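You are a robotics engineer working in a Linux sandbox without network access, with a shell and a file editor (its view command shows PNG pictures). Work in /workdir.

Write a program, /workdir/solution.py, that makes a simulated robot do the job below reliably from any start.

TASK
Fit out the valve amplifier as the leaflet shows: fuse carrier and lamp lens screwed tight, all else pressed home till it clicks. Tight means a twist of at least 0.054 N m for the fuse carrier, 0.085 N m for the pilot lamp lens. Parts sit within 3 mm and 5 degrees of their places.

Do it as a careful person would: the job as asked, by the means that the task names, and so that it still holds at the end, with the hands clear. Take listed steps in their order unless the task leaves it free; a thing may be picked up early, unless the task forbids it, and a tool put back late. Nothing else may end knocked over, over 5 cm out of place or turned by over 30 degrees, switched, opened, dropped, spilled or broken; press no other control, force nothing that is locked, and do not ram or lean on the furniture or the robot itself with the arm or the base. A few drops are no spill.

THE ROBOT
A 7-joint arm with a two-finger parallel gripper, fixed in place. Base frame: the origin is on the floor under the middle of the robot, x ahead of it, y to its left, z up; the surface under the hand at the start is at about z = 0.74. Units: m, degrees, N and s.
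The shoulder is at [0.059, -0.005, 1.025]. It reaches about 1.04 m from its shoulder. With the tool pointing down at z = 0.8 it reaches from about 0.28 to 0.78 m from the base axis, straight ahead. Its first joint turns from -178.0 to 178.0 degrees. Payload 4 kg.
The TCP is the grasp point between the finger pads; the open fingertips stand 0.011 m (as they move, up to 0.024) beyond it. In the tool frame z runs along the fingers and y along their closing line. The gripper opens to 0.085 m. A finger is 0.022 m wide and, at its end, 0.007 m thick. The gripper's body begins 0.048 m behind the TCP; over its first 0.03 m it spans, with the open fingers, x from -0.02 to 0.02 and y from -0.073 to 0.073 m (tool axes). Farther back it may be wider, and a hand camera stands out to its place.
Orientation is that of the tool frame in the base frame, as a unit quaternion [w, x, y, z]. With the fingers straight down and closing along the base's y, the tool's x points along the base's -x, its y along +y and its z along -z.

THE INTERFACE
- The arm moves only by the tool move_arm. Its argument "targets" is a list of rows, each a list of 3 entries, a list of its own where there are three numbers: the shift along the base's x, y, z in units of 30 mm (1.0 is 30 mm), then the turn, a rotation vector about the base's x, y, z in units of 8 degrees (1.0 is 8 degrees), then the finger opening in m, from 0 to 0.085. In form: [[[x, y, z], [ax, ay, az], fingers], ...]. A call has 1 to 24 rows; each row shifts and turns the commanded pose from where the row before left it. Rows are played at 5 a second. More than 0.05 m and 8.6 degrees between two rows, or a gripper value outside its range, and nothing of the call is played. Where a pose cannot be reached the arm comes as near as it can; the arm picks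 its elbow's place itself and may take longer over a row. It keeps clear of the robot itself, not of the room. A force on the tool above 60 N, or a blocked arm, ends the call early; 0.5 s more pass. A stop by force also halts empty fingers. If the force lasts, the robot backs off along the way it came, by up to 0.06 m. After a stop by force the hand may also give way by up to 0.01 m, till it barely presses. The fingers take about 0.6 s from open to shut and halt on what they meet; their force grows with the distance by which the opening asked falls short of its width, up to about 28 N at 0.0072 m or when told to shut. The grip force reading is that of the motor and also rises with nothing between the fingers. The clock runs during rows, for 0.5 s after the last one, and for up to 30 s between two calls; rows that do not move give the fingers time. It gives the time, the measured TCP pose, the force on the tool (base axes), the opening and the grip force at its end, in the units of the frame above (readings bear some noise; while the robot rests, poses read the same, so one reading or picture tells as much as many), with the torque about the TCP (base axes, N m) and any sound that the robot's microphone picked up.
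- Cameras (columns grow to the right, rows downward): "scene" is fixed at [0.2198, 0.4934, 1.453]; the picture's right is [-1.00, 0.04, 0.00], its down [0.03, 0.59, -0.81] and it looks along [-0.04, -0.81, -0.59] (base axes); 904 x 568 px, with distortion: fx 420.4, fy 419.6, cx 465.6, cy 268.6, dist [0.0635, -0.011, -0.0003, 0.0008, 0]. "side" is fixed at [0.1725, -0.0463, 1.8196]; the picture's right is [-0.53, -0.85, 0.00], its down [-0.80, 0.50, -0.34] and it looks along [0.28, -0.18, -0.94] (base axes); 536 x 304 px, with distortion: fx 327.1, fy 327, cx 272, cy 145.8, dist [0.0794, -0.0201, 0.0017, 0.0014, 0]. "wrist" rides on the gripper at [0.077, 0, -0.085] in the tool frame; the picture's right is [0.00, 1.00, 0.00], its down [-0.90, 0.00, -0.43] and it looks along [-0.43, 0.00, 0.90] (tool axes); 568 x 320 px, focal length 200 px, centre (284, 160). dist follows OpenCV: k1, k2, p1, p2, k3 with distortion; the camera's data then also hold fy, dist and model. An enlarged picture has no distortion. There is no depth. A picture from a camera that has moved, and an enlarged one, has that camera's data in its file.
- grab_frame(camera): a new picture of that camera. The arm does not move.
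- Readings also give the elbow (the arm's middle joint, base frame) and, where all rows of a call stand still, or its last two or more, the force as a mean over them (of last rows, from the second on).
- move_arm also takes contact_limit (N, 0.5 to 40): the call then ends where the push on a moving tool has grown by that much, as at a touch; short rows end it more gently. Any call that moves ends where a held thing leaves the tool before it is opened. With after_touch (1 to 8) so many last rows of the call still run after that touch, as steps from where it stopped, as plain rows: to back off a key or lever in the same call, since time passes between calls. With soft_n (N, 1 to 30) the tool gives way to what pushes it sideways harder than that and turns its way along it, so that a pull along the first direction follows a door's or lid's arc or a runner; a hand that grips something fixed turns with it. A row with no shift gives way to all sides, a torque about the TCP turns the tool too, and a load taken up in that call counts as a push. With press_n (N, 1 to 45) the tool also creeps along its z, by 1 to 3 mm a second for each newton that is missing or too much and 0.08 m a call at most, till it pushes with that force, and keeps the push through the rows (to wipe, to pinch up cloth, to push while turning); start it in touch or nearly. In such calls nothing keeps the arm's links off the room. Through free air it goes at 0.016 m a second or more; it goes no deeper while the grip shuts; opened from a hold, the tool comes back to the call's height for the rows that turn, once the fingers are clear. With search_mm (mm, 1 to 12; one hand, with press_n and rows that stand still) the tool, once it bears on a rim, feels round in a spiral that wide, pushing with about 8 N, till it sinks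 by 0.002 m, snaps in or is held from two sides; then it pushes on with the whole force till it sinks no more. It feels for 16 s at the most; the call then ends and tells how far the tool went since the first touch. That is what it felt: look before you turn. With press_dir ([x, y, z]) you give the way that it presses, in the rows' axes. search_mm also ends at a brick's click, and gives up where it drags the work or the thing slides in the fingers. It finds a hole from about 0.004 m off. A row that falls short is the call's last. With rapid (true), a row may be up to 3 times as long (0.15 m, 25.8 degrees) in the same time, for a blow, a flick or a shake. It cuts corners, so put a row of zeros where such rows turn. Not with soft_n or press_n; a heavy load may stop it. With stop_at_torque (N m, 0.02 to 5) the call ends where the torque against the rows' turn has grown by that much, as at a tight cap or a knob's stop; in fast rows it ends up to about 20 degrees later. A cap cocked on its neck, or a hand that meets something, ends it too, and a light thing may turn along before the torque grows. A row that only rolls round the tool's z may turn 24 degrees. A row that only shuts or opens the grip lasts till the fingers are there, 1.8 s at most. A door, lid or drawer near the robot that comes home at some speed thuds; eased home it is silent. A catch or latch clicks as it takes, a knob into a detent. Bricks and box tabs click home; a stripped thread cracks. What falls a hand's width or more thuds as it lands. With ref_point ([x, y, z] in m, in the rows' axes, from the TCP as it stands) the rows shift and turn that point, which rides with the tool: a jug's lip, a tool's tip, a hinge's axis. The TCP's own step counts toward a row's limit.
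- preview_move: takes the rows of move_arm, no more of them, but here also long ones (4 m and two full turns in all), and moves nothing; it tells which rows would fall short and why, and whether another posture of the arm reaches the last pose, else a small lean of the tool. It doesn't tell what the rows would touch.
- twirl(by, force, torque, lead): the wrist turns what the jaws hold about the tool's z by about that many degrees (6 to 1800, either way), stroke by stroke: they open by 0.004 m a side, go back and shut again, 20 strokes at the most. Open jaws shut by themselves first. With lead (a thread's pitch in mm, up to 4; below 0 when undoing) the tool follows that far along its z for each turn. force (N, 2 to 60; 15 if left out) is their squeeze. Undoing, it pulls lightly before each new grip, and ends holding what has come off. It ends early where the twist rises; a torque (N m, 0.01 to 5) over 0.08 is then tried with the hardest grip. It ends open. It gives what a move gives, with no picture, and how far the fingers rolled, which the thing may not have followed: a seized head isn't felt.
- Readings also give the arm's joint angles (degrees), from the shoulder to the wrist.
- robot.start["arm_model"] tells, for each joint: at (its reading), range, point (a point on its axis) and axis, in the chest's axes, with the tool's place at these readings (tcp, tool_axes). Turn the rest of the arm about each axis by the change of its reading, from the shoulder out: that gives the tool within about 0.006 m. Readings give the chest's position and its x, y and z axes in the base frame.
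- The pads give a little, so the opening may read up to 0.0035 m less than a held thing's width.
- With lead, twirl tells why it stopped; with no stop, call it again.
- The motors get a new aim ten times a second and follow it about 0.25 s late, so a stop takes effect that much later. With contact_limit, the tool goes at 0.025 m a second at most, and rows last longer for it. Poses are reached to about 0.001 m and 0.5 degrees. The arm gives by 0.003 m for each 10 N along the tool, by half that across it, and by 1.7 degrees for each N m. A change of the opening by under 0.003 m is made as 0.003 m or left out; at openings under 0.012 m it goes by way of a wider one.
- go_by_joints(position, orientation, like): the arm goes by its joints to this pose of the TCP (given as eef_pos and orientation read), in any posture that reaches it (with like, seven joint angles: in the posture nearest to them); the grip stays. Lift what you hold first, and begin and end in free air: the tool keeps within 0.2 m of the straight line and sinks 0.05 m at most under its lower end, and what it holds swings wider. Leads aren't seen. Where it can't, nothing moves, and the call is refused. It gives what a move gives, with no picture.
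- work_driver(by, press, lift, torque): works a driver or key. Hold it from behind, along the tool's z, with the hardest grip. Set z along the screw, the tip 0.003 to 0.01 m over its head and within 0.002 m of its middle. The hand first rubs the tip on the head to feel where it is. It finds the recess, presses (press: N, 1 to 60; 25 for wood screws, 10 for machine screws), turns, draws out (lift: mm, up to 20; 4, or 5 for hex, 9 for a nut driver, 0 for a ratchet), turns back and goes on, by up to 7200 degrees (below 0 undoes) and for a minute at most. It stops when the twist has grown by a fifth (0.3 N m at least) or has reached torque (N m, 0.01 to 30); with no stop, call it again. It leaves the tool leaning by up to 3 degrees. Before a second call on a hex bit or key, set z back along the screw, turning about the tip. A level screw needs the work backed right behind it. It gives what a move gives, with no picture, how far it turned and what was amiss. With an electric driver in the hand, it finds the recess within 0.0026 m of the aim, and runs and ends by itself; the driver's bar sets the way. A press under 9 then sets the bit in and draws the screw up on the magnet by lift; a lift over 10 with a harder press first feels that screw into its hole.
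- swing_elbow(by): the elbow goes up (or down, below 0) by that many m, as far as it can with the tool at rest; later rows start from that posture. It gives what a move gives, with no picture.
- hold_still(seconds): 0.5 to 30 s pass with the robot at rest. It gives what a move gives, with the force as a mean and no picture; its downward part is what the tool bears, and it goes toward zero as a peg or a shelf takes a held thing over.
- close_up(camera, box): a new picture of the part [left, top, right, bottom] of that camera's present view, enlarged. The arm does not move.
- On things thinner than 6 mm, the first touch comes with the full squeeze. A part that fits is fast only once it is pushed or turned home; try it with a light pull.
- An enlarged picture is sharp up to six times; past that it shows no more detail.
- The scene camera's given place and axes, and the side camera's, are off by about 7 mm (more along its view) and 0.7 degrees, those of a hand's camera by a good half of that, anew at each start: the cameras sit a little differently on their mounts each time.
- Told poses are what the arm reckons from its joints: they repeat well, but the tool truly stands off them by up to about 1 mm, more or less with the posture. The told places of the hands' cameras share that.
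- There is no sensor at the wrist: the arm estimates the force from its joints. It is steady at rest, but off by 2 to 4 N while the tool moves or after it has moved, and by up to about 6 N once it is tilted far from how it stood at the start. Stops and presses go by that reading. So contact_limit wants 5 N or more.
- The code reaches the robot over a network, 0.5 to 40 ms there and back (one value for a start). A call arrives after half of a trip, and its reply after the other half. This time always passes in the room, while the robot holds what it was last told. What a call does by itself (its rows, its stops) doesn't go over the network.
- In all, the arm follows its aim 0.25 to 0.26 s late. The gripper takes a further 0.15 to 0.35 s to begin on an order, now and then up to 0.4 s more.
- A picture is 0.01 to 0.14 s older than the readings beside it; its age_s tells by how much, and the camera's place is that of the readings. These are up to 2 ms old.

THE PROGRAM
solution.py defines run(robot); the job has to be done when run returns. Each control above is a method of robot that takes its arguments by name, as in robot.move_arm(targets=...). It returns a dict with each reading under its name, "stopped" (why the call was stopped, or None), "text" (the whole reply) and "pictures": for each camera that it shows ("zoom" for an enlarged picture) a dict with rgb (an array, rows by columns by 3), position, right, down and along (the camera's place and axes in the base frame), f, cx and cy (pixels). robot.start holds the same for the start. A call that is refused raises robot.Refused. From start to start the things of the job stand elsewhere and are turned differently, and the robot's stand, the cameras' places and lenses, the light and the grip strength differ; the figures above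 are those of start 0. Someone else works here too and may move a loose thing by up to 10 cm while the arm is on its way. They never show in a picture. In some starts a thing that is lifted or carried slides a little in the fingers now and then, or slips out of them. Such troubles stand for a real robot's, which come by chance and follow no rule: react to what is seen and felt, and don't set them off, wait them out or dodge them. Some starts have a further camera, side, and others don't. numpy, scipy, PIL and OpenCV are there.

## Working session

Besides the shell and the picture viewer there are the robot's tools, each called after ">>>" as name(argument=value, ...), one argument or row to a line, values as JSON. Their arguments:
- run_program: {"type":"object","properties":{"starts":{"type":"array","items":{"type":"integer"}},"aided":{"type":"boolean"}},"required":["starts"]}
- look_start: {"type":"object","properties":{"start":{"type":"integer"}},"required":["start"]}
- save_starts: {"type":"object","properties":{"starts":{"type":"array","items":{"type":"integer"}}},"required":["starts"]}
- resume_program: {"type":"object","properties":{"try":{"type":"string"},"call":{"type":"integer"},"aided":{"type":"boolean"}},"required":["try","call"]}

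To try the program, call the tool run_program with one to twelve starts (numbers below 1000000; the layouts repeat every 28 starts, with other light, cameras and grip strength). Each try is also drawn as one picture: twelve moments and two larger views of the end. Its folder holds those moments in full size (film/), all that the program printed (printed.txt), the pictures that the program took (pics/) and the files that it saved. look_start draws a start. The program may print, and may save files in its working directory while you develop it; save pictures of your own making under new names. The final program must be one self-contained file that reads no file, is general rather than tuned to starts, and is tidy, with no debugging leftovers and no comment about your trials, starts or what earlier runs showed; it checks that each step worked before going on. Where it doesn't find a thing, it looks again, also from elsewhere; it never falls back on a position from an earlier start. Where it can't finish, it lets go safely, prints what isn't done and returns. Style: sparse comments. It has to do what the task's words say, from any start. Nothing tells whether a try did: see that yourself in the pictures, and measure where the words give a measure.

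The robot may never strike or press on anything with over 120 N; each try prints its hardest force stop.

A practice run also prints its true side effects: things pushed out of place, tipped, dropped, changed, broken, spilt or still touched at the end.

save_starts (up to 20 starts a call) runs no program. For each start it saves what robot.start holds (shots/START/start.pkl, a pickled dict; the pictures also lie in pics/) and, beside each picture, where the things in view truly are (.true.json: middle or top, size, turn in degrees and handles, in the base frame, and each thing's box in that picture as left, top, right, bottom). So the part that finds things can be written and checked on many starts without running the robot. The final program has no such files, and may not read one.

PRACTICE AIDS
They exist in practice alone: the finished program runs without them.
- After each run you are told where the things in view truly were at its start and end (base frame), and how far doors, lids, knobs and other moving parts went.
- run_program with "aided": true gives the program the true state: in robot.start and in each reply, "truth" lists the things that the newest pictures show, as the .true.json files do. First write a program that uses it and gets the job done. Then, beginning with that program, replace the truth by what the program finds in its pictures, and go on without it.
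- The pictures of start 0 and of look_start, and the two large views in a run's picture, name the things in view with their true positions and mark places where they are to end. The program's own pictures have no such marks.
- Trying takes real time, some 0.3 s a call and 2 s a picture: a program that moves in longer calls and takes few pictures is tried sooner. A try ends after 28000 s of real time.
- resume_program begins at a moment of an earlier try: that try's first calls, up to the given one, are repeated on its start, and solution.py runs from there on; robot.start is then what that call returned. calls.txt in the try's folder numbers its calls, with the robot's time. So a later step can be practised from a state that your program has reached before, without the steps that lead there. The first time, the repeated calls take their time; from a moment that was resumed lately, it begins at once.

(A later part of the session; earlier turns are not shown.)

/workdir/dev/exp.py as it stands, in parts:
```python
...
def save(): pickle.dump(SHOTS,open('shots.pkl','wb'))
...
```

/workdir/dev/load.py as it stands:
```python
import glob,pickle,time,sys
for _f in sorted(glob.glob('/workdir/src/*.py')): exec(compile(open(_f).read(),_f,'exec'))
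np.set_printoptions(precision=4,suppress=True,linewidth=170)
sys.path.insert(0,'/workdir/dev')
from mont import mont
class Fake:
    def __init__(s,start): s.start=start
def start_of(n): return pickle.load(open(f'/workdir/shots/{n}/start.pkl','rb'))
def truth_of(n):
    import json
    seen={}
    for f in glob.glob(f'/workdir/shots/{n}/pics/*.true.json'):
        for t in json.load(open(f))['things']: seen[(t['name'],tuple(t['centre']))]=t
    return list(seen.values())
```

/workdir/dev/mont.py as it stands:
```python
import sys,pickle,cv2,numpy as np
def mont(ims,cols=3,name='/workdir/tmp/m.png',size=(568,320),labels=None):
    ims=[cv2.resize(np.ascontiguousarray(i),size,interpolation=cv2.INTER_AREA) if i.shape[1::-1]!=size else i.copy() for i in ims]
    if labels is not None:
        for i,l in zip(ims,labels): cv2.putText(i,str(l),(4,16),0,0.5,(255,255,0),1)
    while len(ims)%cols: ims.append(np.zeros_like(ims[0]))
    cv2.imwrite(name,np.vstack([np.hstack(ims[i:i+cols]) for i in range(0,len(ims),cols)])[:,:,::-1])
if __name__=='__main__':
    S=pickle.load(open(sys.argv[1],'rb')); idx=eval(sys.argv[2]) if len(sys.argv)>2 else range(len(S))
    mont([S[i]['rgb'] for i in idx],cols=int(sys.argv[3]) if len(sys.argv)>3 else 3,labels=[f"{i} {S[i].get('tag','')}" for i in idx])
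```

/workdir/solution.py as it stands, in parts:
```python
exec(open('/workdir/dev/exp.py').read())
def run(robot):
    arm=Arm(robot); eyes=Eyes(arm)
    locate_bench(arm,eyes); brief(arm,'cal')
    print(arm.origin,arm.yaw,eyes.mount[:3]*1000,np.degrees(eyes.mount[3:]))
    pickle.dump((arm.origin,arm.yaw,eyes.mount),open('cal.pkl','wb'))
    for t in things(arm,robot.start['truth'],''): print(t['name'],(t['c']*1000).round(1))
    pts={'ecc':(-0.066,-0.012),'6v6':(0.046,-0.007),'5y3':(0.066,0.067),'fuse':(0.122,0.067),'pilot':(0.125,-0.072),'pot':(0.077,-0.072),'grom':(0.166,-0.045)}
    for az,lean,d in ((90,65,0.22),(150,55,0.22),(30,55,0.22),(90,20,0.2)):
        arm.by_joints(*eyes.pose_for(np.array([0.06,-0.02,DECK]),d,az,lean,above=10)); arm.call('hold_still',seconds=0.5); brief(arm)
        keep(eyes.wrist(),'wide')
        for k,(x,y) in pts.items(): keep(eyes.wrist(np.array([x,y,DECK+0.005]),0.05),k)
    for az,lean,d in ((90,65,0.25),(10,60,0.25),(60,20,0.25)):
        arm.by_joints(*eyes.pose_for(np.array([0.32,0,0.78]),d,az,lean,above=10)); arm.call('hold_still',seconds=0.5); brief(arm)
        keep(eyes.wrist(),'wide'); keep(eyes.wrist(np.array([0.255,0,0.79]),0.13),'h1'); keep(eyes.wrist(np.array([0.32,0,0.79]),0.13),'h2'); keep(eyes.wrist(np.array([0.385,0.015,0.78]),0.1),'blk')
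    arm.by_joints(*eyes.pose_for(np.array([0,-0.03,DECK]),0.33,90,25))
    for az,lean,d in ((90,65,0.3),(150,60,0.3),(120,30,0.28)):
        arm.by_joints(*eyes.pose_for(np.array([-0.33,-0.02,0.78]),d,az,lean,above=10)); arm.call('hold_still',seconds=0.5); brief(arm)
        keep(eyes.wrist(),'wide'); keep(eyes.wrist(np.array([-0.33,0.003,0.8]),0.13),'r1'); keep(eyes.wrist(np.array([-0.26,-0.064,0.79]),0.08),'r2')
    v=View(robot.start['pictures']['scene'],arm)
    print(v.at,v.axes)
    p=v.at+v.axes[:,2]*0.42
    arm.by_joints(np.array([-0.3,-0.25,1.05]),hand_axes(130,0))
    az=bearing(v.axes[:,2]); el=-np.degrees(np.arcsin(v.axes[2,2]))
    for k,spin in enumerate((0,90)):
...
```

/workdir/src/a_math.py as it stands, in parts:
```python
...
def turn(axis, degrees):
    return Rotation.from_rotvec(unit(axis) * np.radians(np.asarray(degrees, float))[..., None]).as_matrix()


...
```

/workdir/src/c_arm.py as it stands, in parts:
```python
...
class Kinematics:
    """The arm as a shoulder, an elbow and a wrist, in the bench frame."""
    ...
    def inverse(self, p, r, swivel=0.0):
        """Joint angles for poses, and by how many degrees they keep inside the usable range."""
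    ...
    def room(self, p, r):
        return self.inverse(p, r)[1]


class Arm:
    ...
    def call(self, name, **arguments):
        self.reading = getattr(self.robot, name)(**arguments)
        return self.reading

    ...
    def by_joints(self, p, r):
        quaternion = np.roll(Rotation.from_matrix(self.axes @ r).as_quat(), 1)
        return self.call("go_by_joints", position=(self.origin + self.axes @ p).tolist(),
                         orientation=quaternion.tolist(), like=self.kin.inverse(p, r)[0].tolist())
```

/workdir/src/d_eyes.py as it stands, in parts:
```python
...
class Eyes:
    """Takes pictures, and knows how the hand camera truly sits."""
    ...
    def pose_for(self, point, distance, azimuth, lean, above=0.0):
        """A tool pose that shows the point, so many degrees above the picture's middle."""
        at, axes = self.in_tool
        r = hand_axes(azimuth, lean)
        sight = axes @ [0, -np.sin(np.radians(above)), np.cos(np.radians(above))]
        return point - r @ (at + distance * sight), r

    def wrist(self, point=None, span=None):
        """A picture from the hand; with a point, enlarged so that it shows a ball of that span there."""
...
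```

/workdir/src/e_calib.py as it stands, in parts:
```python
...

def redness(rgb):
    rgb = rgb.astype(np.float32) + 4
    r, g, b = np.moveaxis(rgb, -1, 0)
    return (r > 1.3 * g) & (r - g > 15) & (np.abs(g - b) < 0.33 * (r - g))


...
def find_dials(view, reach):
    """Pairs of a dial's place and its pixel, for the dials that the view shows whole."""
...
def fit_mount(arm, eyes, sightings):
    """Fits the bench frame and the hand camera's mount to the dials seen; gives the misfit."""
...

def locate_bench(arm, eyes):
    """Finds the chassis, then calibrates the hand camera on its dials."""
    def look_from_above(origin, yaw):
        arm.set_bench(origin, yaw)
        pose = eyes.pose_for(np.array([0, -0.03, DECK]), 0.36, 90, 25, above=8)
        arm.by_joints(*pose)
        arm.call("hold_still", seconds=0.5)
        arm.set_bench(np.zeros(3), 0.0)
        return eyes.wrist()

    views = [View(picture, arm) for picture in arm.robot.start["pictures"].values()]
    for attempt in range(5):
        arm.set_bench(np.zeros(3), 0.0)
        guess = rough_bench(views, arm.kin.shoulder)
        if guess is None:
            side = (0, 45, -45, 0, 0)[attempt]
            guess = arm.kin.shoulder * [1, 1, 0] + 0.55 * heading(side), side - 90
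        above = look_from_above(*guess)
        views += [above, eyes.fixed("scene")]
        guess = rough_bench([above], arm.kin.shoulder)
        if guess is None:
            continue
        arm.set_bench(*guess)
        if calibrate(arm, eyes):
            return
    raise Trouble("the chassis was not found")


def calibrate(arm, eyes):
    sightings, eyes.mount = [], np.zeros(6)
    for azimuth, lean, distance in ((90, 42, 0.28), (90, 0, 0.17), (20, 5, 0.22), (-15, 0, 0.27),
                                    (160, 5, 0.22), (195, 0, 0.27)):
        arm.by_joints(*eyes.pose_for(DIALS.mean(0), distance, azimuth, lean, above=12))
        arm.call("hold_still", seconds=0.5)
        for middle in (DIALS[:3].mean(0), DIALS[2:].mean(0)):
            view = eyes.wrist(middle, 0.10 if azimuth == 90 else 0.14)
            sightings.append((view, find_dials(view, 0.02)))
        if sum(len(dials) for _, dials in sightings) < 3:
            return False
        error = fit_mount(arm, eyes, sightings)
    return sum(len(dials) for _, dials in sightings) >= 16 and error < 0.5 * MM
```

>>> run_program(
  starts=[0],
  aided=true,
)

```text
start 0: the program crashed; ended at 47 s after 29 calls; force stops 0; side effects: none; picture: runs/008_start0/film.png
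truly, at the start (base frame, m): valve shield middle [0.677, 0.015, 0.754], turned 132.0 degrees; small valve middle [0.812, -0.027, 0.79], turned -135.0 degrees; valve shield middle [0.629, -0.002, 0.754], turned 106.0 degrees; small valve middle [0.765, -0.074, 0.79], turned -135.0 degrees; fluted knob middle [0.349, -0.325, 0.749], turned 139.0 degrees; valve shield middle [0.819, 0.045, 0.763], turned 70.0 degrees; black-based power valve middle [0.823, -0.266, 0.769], turned -118.0 degrees; black-based power valve middle [0.778, -0.226, 0.769], turned -56.0 degrees; small valve middle [0.718, -0.12, 0.79], turned -135.0 degrees; brown-based rectifier valve middle [0.815, -0.123, 0.804], turned -135.0 degrees; fuse carrier middle [0.273, -0.652, 0.756], turned -41.0 degrees; pilot bulb middle [0.299, -0.61, 0.788], turned -135.0 degrees; fluted knob middle [0.169, -0.487, 0.749], turned -92.0 degrees; pilot lamp lens middle [0.214, -0.525, 0.769], turned -135.0 degrees; fluted knob middle [0.147, -0.557, 0.749], turned 1.0 degrees; fluted knob middle [0.238, -0.409, 0.749], turned -51.0 degrees
truly, at the end (base frame, m): valve shield middle [0.677, 0.015, 0.754], turned 132.0 degrees; small valve middle [0.812, -0.027, 0.79], turned -135.0 degrees; valve shield middle [0.629, -0.002, 0.754], turned 106.0 degrees; small valve middle [0.765, -0.074, 0.79], turned -135.0 degrees; fluted knob middle [0.349, -0.325, 0.749], turned 139.0 degrees; valve shield middle [0.819, 0.045, 0.763], turned 70.0 degrees; black-based power valve middle [0.823, -0.266, 0.769], turned -118.0 degrees; black-based power valve middle [0.778, -0.226, 0.769], turned -56.0 degrees; small valve middle [0.718, -0.12, 0.79], turned -135.0 degrees; brown-based rectifier valve middle [0.815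, -0.123, 0.804], turned -135.0 degrees; fuse carrier middle [0.273, -0.652, 0.756], turned -41.0 degrees; pilot bulb middle [0.299, -0.61, 0.788], turned -135.0 degrees; fluted knob middle [0.169, -0.487, 0.749], turned -92.0 degrees; pilot lamp lens middle [0.214, -0.525, 0.769], turned -135.0 degrees; fluted knob middle [0.147, -0.557, 0.749], turned 1.0 degrees; fluted knob middle [0.238, -0.409, 0.749], turned -51.0 degrees
cal 46.7 [ -1.7 -71.8 975.4] F [ 0.  -0.9 -0.7] T [0.01, -0.08, -0.14] w 0.0852 0.0 J [-33  37  -1  67   1  76  91] 
[ 0.5806 -0.3481  0.0003] -135.44104788056563 [ 2.703   0.3716 -7.5303] [-0.1358  0.0754  0.6694]
valve shield [-323.4 -191.1  753.7]
small valve [-390.1  -66.4  789.7]
valve shield [-277.3 -212.7  753.7]
small valve [-323.7  -65.9  789.7]
fluted knob [ 148.9 -179.   748.7]
valve shield [-445.6 -112.8  762.7]
black-based power valve [-230.3  111.6  768.7]
black-based power valve [-226.3   51.5  768.7]
small valve [-257.9  -66.1  789.7]
brown-based rectifier valve [-324.9    4.1  803.7]
fuse carrier [432.5   0.7 755.7]
pilot bulb [384.5 -11.  787.7]
fluted knob [ 390.8 -189.8  748.7]
pilot lamp lens [ 385.4 -131.2  768.7]
fluted knob [ 455.6 -155.4  748.7]
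fluted knob [ 286.9 -197.   748.7]
Traceback (most recent call last):
  File "solution.py", line 10, in run
    arm.by_joints(*eyes.pose_for(np.array([0.06,-0.02,DECK]),d,az,lean,above=10)); arm.call('hold_still',seconds=0.5); brief(arm)
    ~~~~~~~~~~~~~^^^^^^^^^^^^^^^^^^^^^^^^^^^^^^^^^^^^^^^^^^^^^^^^^^^^^^^^^^^^^^^^
  File "/workdir/src/c_arm.py", line 133, in by_joints
    return self.call("go_by_joints", position=(self.origin + self.axes @ p).tolist(),
           ~~~~~~~~~^^^^^^^^^^^^^^^^^^^^^^^^^^^^^^^^^^^^^^^^^^^^^^^^^^^^^^^^^^^^^^^^^
  File "/workdir/src/c_arm.py", line 90, in call
    self.reading = getattr(self.robot, name)(**arguments)
                   ~~~~~~~~~~~~~~~~~~~~~~~~~^^^^^^^^^^^^^
Refused: it found no way there; nothing moved
```

```bash
cd /workdir; cat > dev/t_cov.py <<'EOF'
exec(open('/workdir/dev/load.py').read())
arm=Arm(Fake(start_of(0))); eyes=Eyes(arm)
kins=[Kinematics(np.array([x,y,1.025]),-yaw) for x,y,yaw in ((0.122,-0.614,-135),(0.022,-0.614,-135),(0.072,-0.664,-135),(-0.03,-0.665,-45))]
at0,ax0=eyes.in_tool
def vis(uv):
    u,v=uv[:,0],uv[:,1]
    return (u>25)&(u<543)&(v>22)&((v<170)|((abs(u-284)<50)&(v<260)))
def cov(views):
    def f(x,p,r):
        at=p+r@(at0+ax0@x[4:7]); ax=r@ax0@Rotation.from_rotvec(x[7:]).as_matrix()
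        P=DIALS@turn(UP,np.degrees(x[3])).T+x[:3]; l=(P-at)@ax; return l[:,:2]/l[:,2:],l[:,2]
    H=np.diag(1/np.r_[1,1,0.001,1,[0.005]*3,[0.007]*3]**2); n=0
    for (tx,ty,az,lean,d,ab) in views:
        p,r=eyes.pose_for(np.array([tx,ty,DECK]),d,az,lean,ab)
        if min(k.room(p,r) for k in kins)<0 or p[2]<0.92 or (p-0.3*r[:,2])[1]>0.03 or p[1]>0.03: return None
        xy,z=f(np.zeros(10),p,r); m=vis(xy*200+[284,160])
        if m.sum()<2: return None
        J=np.array([((f(np.eye(10)[i]*1e-6,p,r)[0]-xy)[m]*z[m,None]).ravel()/1e-6 for i in range(10)]).T
        Jc=J[:,4:]; C=Jc@np.diag(np.r_[[0.0002]*3,[0.0005]*3]**2)@Jc.T+np.eye(len(J))*0.00004**2
        H+=J.T@np.linalg.solve(C,J); n+=m.sum()
    s=np.sqrt(np.diag(np.linalg.inv(H))); return s,n
def cost(s): return np.linalg.norm(np.r_[s[:3],s[3]*0.3,s[4:7],s[7:]*0.15])*1000
v0=[(-0.019,-0.072,a,l,d,12) for a,l,d in((90,42,0.28),(90,0,0.19),(20,5,0.22),(0,0,0.27),(160,5,0.22),(195,0,0.27))]
print(cov(v0))
rng=np.random.default_rng(0)
def rv(): return (round(rng.uniform(-0.25,0.22),2),round(rng.uniform(-0.2,-0.03),2),int(rng.integers(-2,21)*10),int(rng.integers(-2,10)*5),round(rng.uniform(0.18,0.32),2),12)
pool=[]
while len(pool)<500:
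    v=rv()
    if cov([v]) is not None: pool.append(v)
best=[pool[i] for i in range(6)]; bc=cost(cov(best)[0])
for it in range(2500):
    c=list(best); c[rng.integers(6)]=pool[rng.integers(len(pool))]; k=cost(cov(c)[0])
    if k<bc: best,bc=c,k
s,n=cov(best); print(best,bc,n,s[:3]*1000,np.degrees(s[3]),s[4:7]*1000,np.degrees(s[7:]))
EOF
python3 dev/t_cov.py
```

```text
None
[(0.12, -0.09, -10, -10, 0.21, 12), (-0.24, -0.14, 190, -10, 0.22, 12), (-0.18, -0.03, 60, 40, 0.3, 12), (0.1, -0.08, 120, -10, 0.24, 12), (0.21, -0.1, 130, 45, 0.3, 12), (0.03, -0.17, 170, 45, 0.28, 12)] 0.4727588412490127 26 [0.1381 0.1152 0.2242] 0.03603710865578102 [0.1466 0.1343 0.2182] [0.0207 0.0256 0.0395]
```

```bash
cd /workdir; python3 - <<'EOF'
s=open('src/e_calib.py').read()
i=s.index('def calibrate')
s=s[:i]+'''def calibrate(arm, eyes):
    sightings, eyes.mount = [], np.zeros(6)
    for x, y, azimuth, lean, distance in CALIBRATION_VIEWS:
        arm.by_joints(*eyes.pose_for(np.array([x, y, DECK]), distance, azimuth, lean, above=12))
        arm.call("hold_still", seconds=0.5)
        for middle in (DIALS[:3].mean(0), DIALS[2:].mean(0)):
            view = eyes.wrist(middle, 0.10 if azimuth == 90 else 0.13)
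            sightings.append((view, find_dials(view, 0.02)))
        if sum(len(dials) for _, dials in sightings) < 3:
            return False
        error = fit_mount(arm, eyes, sightings)
    print('dials', [len(d) for _, d in sightings], error)
    return sum(len(dials) for _, dials in sightings) >= 16 and error < 0.5 * MM


'''
s=s.replace('''def redness(''','''CALIBRATION_VIEWS = ((-0.02, -0.07, 90, 30, 0.28), (-0.18, -0.03, 60, 40, 0.30), (0.12, -0.09, -10, -10, 0.23),
                     (0.10, -0.08, 120, -10, 0.24), (0.21, -0.10, 130, 45, 0.30), (0.03, -0.17, 170, 45, 0.28),
                     (-0.24, -0.14, 190, -10, 0.23))


def redness(''',1)
open('src/e_calib.py','w').write(s)
s=open('solution.py').read()
s=s.replace("((90,65,0.22),(150,55,0.22),(30,55,0.22),(90,20,0.2))","((90,50,0.22),(170,60,0.22),(10,60,0.22),(90,20,0.2))").replace("((90,65,0.25),(10,60,0.25),(60,20,0.25))","((90,55,0.25),(10,60,0.25),(60,20,0.25))").replace("((90,65,0.3),(150,60,0.3),","((90,55,0.3),(150,60,0.3),")
s=s.replace("def run(robot):\n","def run(robot):\n    try: go(robot)\n    finally: save()\ndef go(robot):\n")
s=s.replace("    locate_bench","    def bj(p,r,f=arm.by_joints):\n        try: f(p,r)\n        except robot.Refused as e: print('REFUSED',e,arm.kin.inverse(p,r))\n    arm.by_joints=bj\n    locate_bench")
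open('solution.py','w').write(s)
EOF
```

```text
(no output)
```

>>> run_program(
  starts=[0],
  aided=true,
)

```text
start 0: the program ran to its end; ended at 141 s after 126 calls; force stops 2, the hardest at 62 N; side effects: none; picture: runs/009_start0/film.png
truly, at the start (base frame, m): valve shield middle [0.677, 0.015, 0.754], turned 132.0 degrees; small valve middle [0.812, -0.027, 0.79], turned -135.0 degrees; valve shield middle [0.629, -0.002, 0.754], turned 106.0 degrees; small valve middle [0.765, -0.074, 0.79], turned -135.0 degrees; fluted knob middle [0.349, -0.325, 0.749], turned 139.0 degrees; valve shield middle [0.819, 0.045, 0.763], turned 70.0 degrees; black-based power valve middle [0.823, -0.266, 0.769], turned -118.0 degrees; black-based power valve middle [0.778, -0.226, 0.769], turned -56.0 degrees; small valve middle [0.718, -0.12, 0.79], turned -135.0 degrees; brown-based rectifier valve middle [0.815, -0.123, 0.804], turned -135.0 degrees; fuse carrier middle [0.273, -0.652, 0.756], turned -41.0 degrees; pilot bulb middle [0.299, -0.61, 0.788], turned -135.0 degrees; fluted knob middle [0.169, -0.487, 0.749], turned -92.0 degrees; pilot lamp lens middle [0.214, -0.525, 0.769], turned -135.0 degrees; fluted knob middle [0.147, -0.557, 0.749], turned 1.0 degrees; fluted knob middle [0.238, -0.409, 0.749], turned -51.0 degrees
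truly, at the end (base frame, m): valve shield middle [0.677, 0.015, 0.754], turned 132.0 degrees; small valve middle [0.812, -0.027, 0.79], turned -135.0 degrees; valve shield middle [0.629, -0.002, 0.754], turned 106.0 degrees; small valve middle [0.765, -0.074, 0.79], turned -135.0 degrees; fluted knob middle [0.349, -0.325, 0.749], turned 139.0 degrees; valve shield middle [0.819, 0.045, 0.763], turned 70.0 degrees; black-based power valve middle [0.823, -0.266, 0.77], turned -118.0 degrees; black-based power valve middle [0.786, -0.22, 0.769], turned -61.0 degrees; small valve middle [0.718, -0.12, 0.79], turned -135.0 degrees; brown-based rectifier valve middle [0.815, -0.123, 0.804], turned -135.0 degrees; fuse carrier middle [0.273, -0.652, 0.756], turned -41.0 degrees; pilot bulb middle [0.299, -0.61, 0.788], turned -135.0 degrees; fluted knob middle [0.169, -0.487, 0.749], turned -92.0 degrees; pilot lamp lens middle [0.214, -0.525, 0.769], turned -135.0 degrees; fluted knob middle [0.147, -0.557, 0.749], turned 1.0 degrees; fluted knob middle [0.238, -0.409, 0.749], turned -51.0 degrees
r valve [-225.2   53.5  768.5]
small valve [-257.9  -63.9  789.5]
brown-based rectifier valve [-324.2    6.9  803.5]
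fuse carrier [433.1  -3.1 755.5]
pilot bulb [385.  -14.4 787.5]
fluted knob [ 389.7 -193.3  748.5]
pilot lamp lens [ 384.8 -134.6  768.5]
fluted knob [ 454.8 -159.4  748.5]
fluted knob [ 285.8 -199.5  748.5]
 58.5 [  56.  -125.9  865.2] F [ 0.4  0.6 -0.3] T [0.19, 0.08, -0.17] w 0.0852 0.0 J [-30  33   1 141 -15 -44   1] 
 63.4 [ 73.5 -62.1 825.4] F [ 0.9 -3.5  5.1] T [0.53, -0.04, 0.26] w 0.0861 1.6 J [-49  36  -7 112 -19   6  49] ['stops so far: 1, the hardest at 60 N']
 68.5 [ 16.  -56.7 818.9] F [ 4.8 -0.7  4.4] T [0.47, 0.13, 0.07] w 0.084 0.1 J [-35  42  -2  92   2  34   4] ['stops so far: 2, the hardest at 62 N']
 71.4 [ 55.9 -79.6 890.2] F [-0.2  0.1 -1.1] T [0.19, 0.06, -0.31] w 0.0852 0.0 J [-36  29   1 104   5  28 -12] ['stops so far: 2, the hardest at 62 N']
 77.3 [ 316.1 -130.   854.8] F [ 0.2  1.1 -0. ] T [0.36, 0.16, -0.12] w 0.0852 0.1 J [-86  40  -1 134  43 -50  -4] ['stops so far: 2, the hardest at 62 N']
 86.1 [185.8 -19.5 843.5] F [-1.6 -0.4 -0.8] T [0.04, 0.31, -0.15] w 0.0837 0.0 J [ -23   61    3   76   60   73 -135] ['stops so far: 2, the hardest at 62 N']
 93.6 [284.7 -53.2 916. ] F [-0.4 -0.2 -0.5] T [0.15, 0.14, -0.2] w 0.0837 0.1 J [-58  32   1  92   8  37 -22] ['stops so far: 2, the hardest at 62 N']
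 103.2 [-334.3 -181.6  893.5] F [2.  0.5 0.9] T [0.54, -0.1, 0.16] w 0.0837 0.2 J [  25   45    2   97   81   50 -132] ['stops so far: 2, the hardest at 62 N']
 110.9 [-184.3 -109.3  879. ] F [ 2.4 -0.3 -1.3] T [0.25, -0.26, -0.07] w 0.0837 0.1 J [-34  43  -1 120  59 -49 -17] ['stops so far: 2, the hardest at 62 N']
 116.7 [-287.2 -102.8  932.2] F [ 1.2 -0.1 -0.3] T [0.21, -0.21, -0.15] w 0.0837 0.3 J [ -4  35  -1  88  12  28 -21] ['stops so far: 2, the hardest at 62 N']
[-0.3402 -0.8498  1.4525] [[ 0.6749 -0.4369  0.5946]
 [-0.7379 -0.3996  0.5439]
 [ 0.     -0.8059 -0.5921]]
(array([-11.4368, -24.0371,   0.    , 105.8971, -36.7004, 101.8462, -87.6432]), np.float64(9.153791155066514))
 125.2 [ -90.1 -621.7 1203.4] F [ 1.6 -0.1 -1.7] T [0.4, -0.33, -0.2] w 0.0837 0.0 J [-12 -24   0 106 -37 102 -87] ['stops so far: 2, the hardest at 62 N']
(array([ -11.4368,  -24.0371,    0.    ,  105.8971,  -36.7004,  101.8462, -177.6432]), np.float64(-14.643155713604529))
 139.0 [ -90.  -621.7 1203.7] F [ 2.1 -0.5 -0.4] T [0.25, -0.24, -0.06] w 0.0 22.9 J [ -16  -24   -2  106  -37  104 -175] ['stops so far: 2, the hardest at 62 N']
```

```bash
cd /workdir; cat $(ls -d runs/* | tail -1)/printed.txt | head -30
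```

```text
dials [3, 3, 4, 4, 3, 3, 3, 3, 5, 5, 3, 3, 4, 3] 0.00012535818265146294
cal 49.8 [-236.5 -142.9  938.8] F [ 0.4  0.6 -0.3] T [0.36, -0.13, -0.04] w 0.0852 0.0 J [-4 48  0 54  9 83 57] 
[ 0.5811 -0.3476  0.0005] -134.9350103171363 [ 2.5953  0.6735 -7.2491] [-0.101   0.1774  0.2171]
valve shield [-324.5 -188.2  753.5]
small valve [-390.1  -63.   789.5]
valve shield [-278.5 -210.2  753.5]
small valve [-323.6  -63.1  789.5]
fluted knob [ 147.9 -180.3  748.5]
valve shield [-446.  -108.9  762.5]
black-based power valve [-228.7  113.6  768.5]
black-based power valve [-225.2   53.5  768.5]
small valve [-257.9  -63.9  789.5]
brown-based rectifier valve [-324.2    6.9  803.5]
fuse carrier [433.1  -3.1 755.5]
pilot bulb [385.  -14.4 787.5]
fluted knob [ 389.7 -193.3  748.5]
pilot lamp lens [ 384.8 -134.6  768.5]
fluted knob [ 454.8 -159.4  748.5]
fluted knob [ 285.8 -199.5  748.5]
 58.5 [  56.  -125.9  865.2] F [ 0.4  0.6 -0.3] T [0.19, 0.08, -0.17] w 0.0852 0.0 J [-30  33   1 141 -15 -44   1] 
 63.4 [ 73.5 -62.1 825.4] F [ 0.9 -3.5  5.1] T [0.53, -0.04, 0.26] w 0.0861 1.6 J [-49  36  -7 112 -19   6  49] ['stops so far: 1, the hardest at 60 N']
 68.5 [ 16.  -56.7 818.9] F [ 4.8 -0.7  4.4] T [0.47, 0.13, 0.07] w 0.084 0.1 J [-35  42  -2  92   2  34   4] ['stops so far: 2, the hardest at 62 N']
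 71.4 [ 55.9 -79.6 890.2] F [-0.2  0.1 -1.1] T [0.19, 0.06, -0.31] w 0.0852 0.0 J [-36  29   1 104   5  28 -12] ['stops so far: 2, the hardest at 62 N']
 77.3 [ 316.1 -130.   854.8] F [ 0.2  1.1 -0. ] T [0.36, 0.16, -0.12] w 0.0852 0.1 J [-86  40  -1 134  43 -50  -4] ['stops so far: 2, the hardest at 62 N']
 86.1 [185.8 -19.5 843.5] F [-1.6 -0.4 -0.8] T [0.04, 0.31, -0.15] w 0.0837 0.0 J [ -23   61    3   76   60   73 -135] ['stops so far: 2, the hardest at 62 N']
 93.6 [284.7 -53.2 916. ] F [-0.4 -0.2 -0.5] T [0.15, 0.14, -0.2] w 0.0837 0.1 J [-58  32   1  92   8  37 -22] ['stops so far: 2, the hardest at 62 N']
 103.2 [-334.3 -181.6  893.5] F [2.  0.5 0.9] T [0.54, -0.1, 0.16] w 0.0837 0.2 J [  25   45    2   97   81   50 -132] ['stops so far: 2, the hardest at 62 N']
 110.9 [-184.3 -109.3  879. ] F [ 2.4 -0.3 -1.3] T [0.25, -0.26, -0.07] w 0.0837 0.1 J [-34  43  -1 120  59 -49 -17] ['stops so far: 2, the hardest at 62 N']
 116.7 [-287.2 -102.8  932.2] F [ 1.2 -0.1 -0.3] T [0.21, -0.21, -0.15] w 0.0837 0.3 J [ -4  35  -1  88  12  28 -21] ['stops so far: 2, the hardest at 62 N']
[-0.3402 -0.8498  1.4525] [[ 0.6749 -0.4369  0.5946]
```

```bash
cd /workdir; python3 - <<'EOF'
import pickle,cv2,numpy as np,sys
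sys.path.insert(0,'dev')
from mont import mont
S=pickle.load(open('runs/009_start0/shots.pkl','rb'))
print([(i,s['tag']) for i,s in enumerate(S)])
g=[(255*(s['rgb']/255.)**0.55).astype(np.uint8) for s in S if s['tag'].startswith(('grip','hand'))]
mont([g[i] for i in (0,2,4,5,6,3)],2,size=(904,568))
EOF
```

```text
[(0, 'wide'), (1, 'ecc'), (2, '6v6'), (3, '5y3'), (4, 'fuse'), (5, 'pilot'), (6, 'pot'), (7, 'grom'), (8, 'wide'), (9, 'ecc'), (10, '6v6'), (11, '5y3'), (12, 'fuse'), (13, 'pilot'), (14, 'pot'), (15, 'grom'), (16, 'wide'), (17, 'ecc'), (18, '6v6'), (19, '5y3'), (20, 'fuse'), (21, 'pilot'), (22, 'pot'), (23, 'grom'), (24, 'wide'), (25, 'ecc'), (26, '6v6'), (27, '5y3'), (28, 'fuse'), (29, 'pilot'), (30, 'pot'), (31, 'grom'), (32, 'wide'), (33, 'h1'), (34, 'h2'), (35, 'blk'), (36, 'wide'), (37, 'h1'), (38, 'h2'), (39, 'blk'), (40, 'wide'), (41, 'h1'), (42, 'h2'), (43, 'blk'), (44, 'wide'), (45, 'r1'), (46, 'r2'), (47, 'wide'), (48, 'r1'), (49, 'r2'), (50, 'wide'), (51, 'r1'), (52, 'r2'), (53, 'grip0.085'), (54, 'grip0.045'), (55, 'grip0.02'), (56, 'grip0.0'), (57, 'hand'), (58, 'grip0.03'), (59, 'hand')]
```

View /workdir/tmp/m.png

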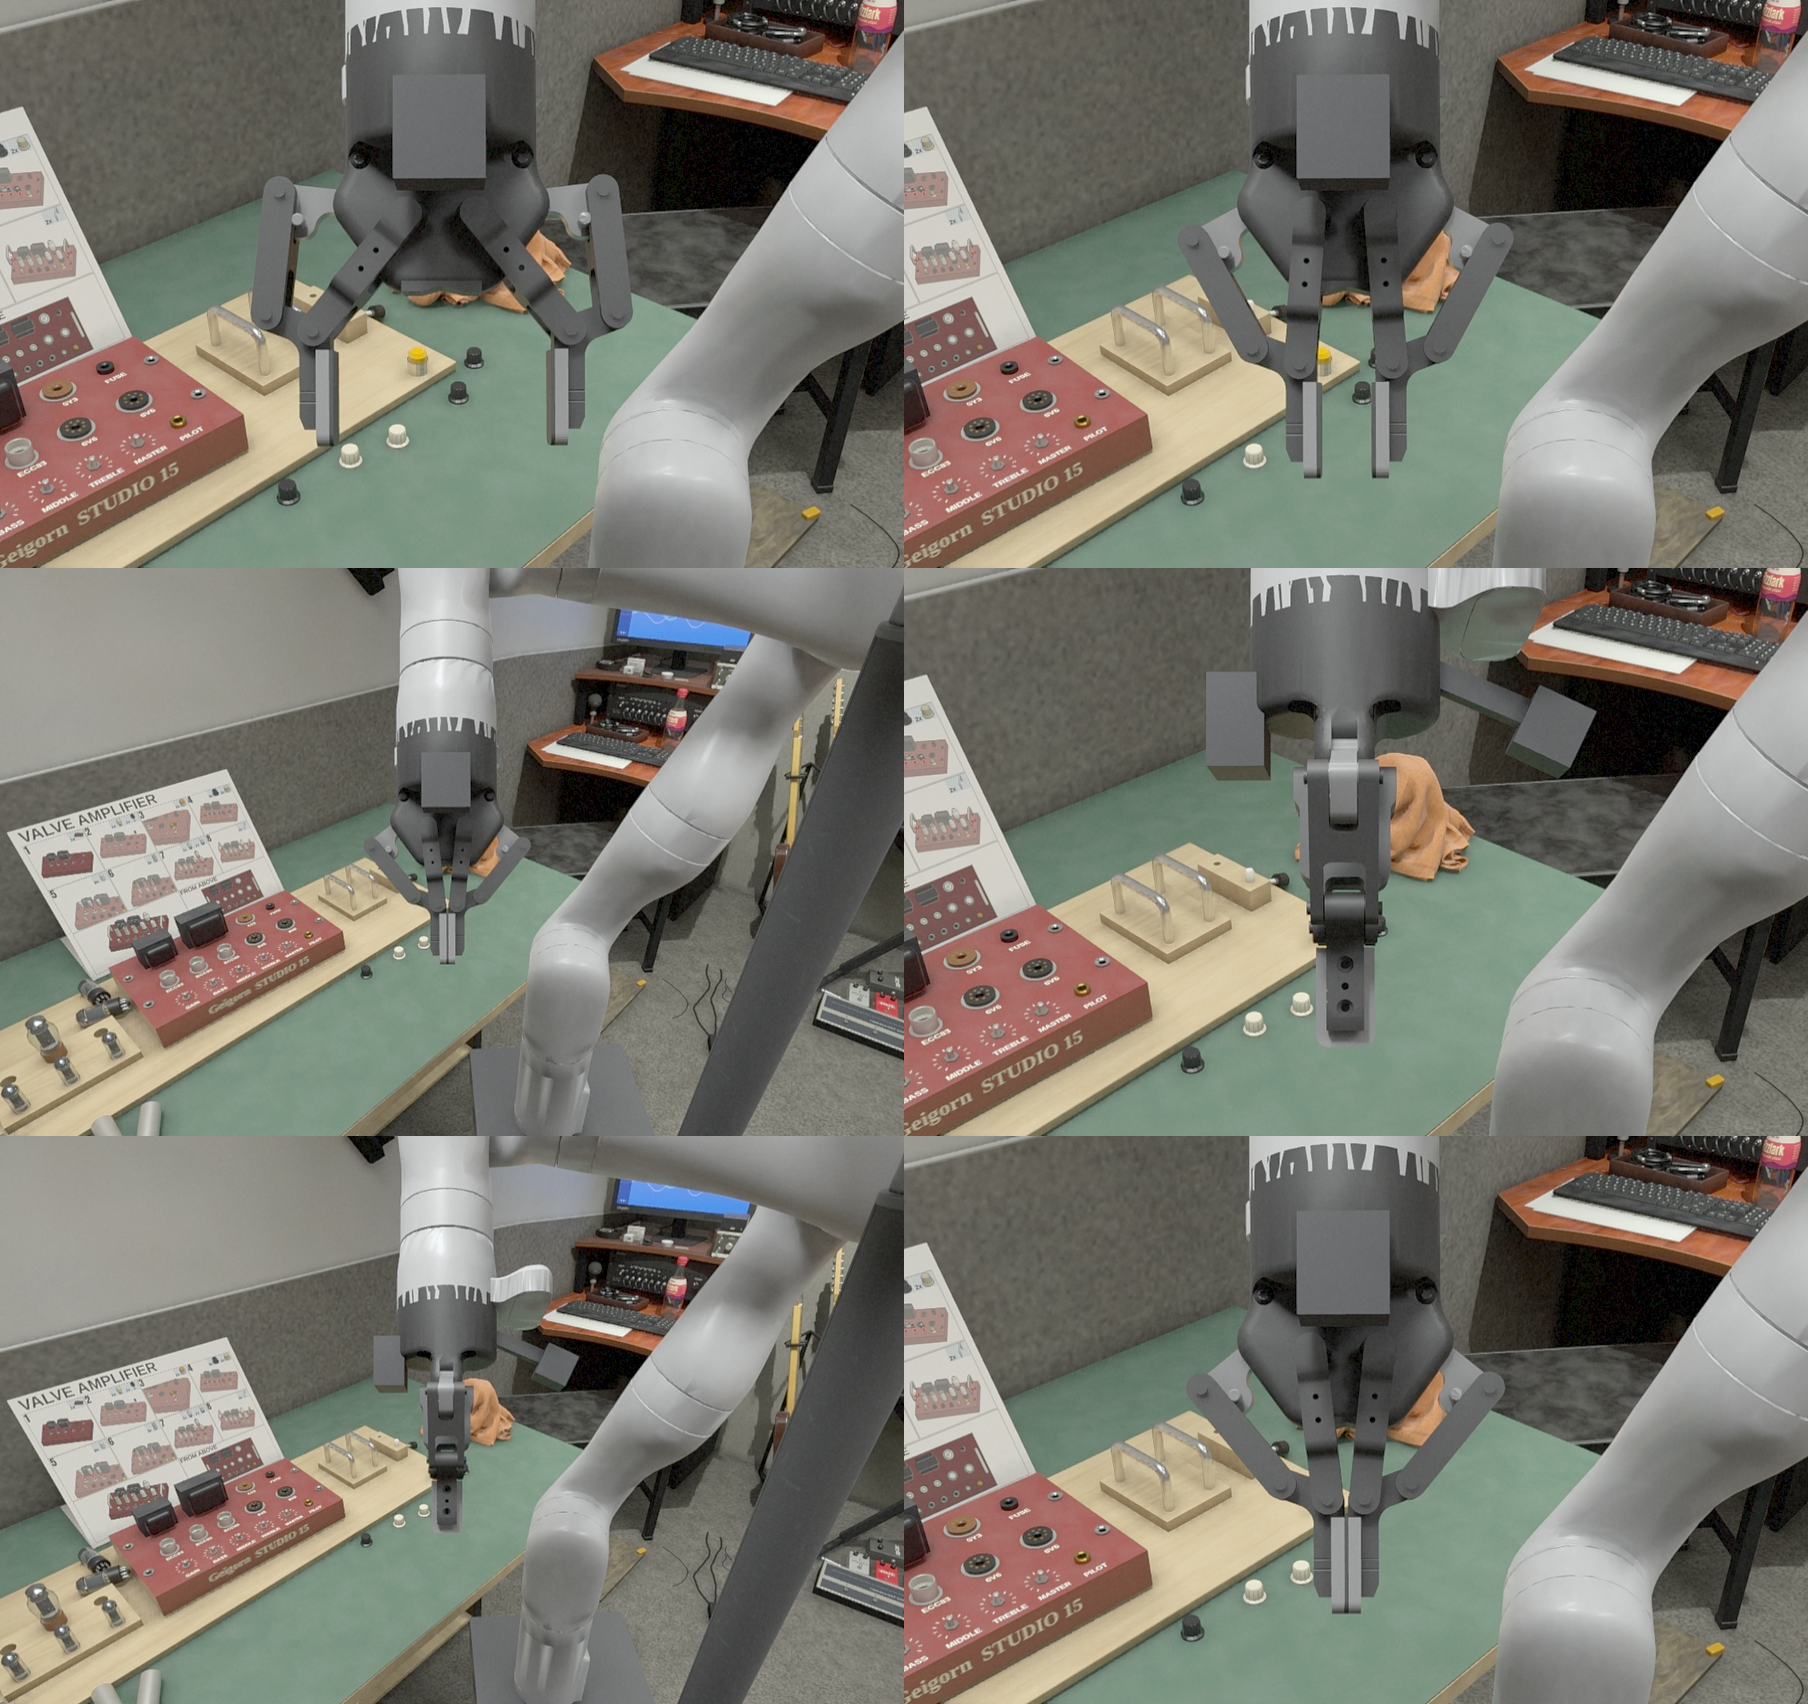

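```bash
cd /workdir; python3 dev/mont.py runs/009_start0/shots.pkl "[1,2,3,4,5,6,7,0,32,33,34,35,37,38,39,44,45,46]"
```

```text
(no output)
```

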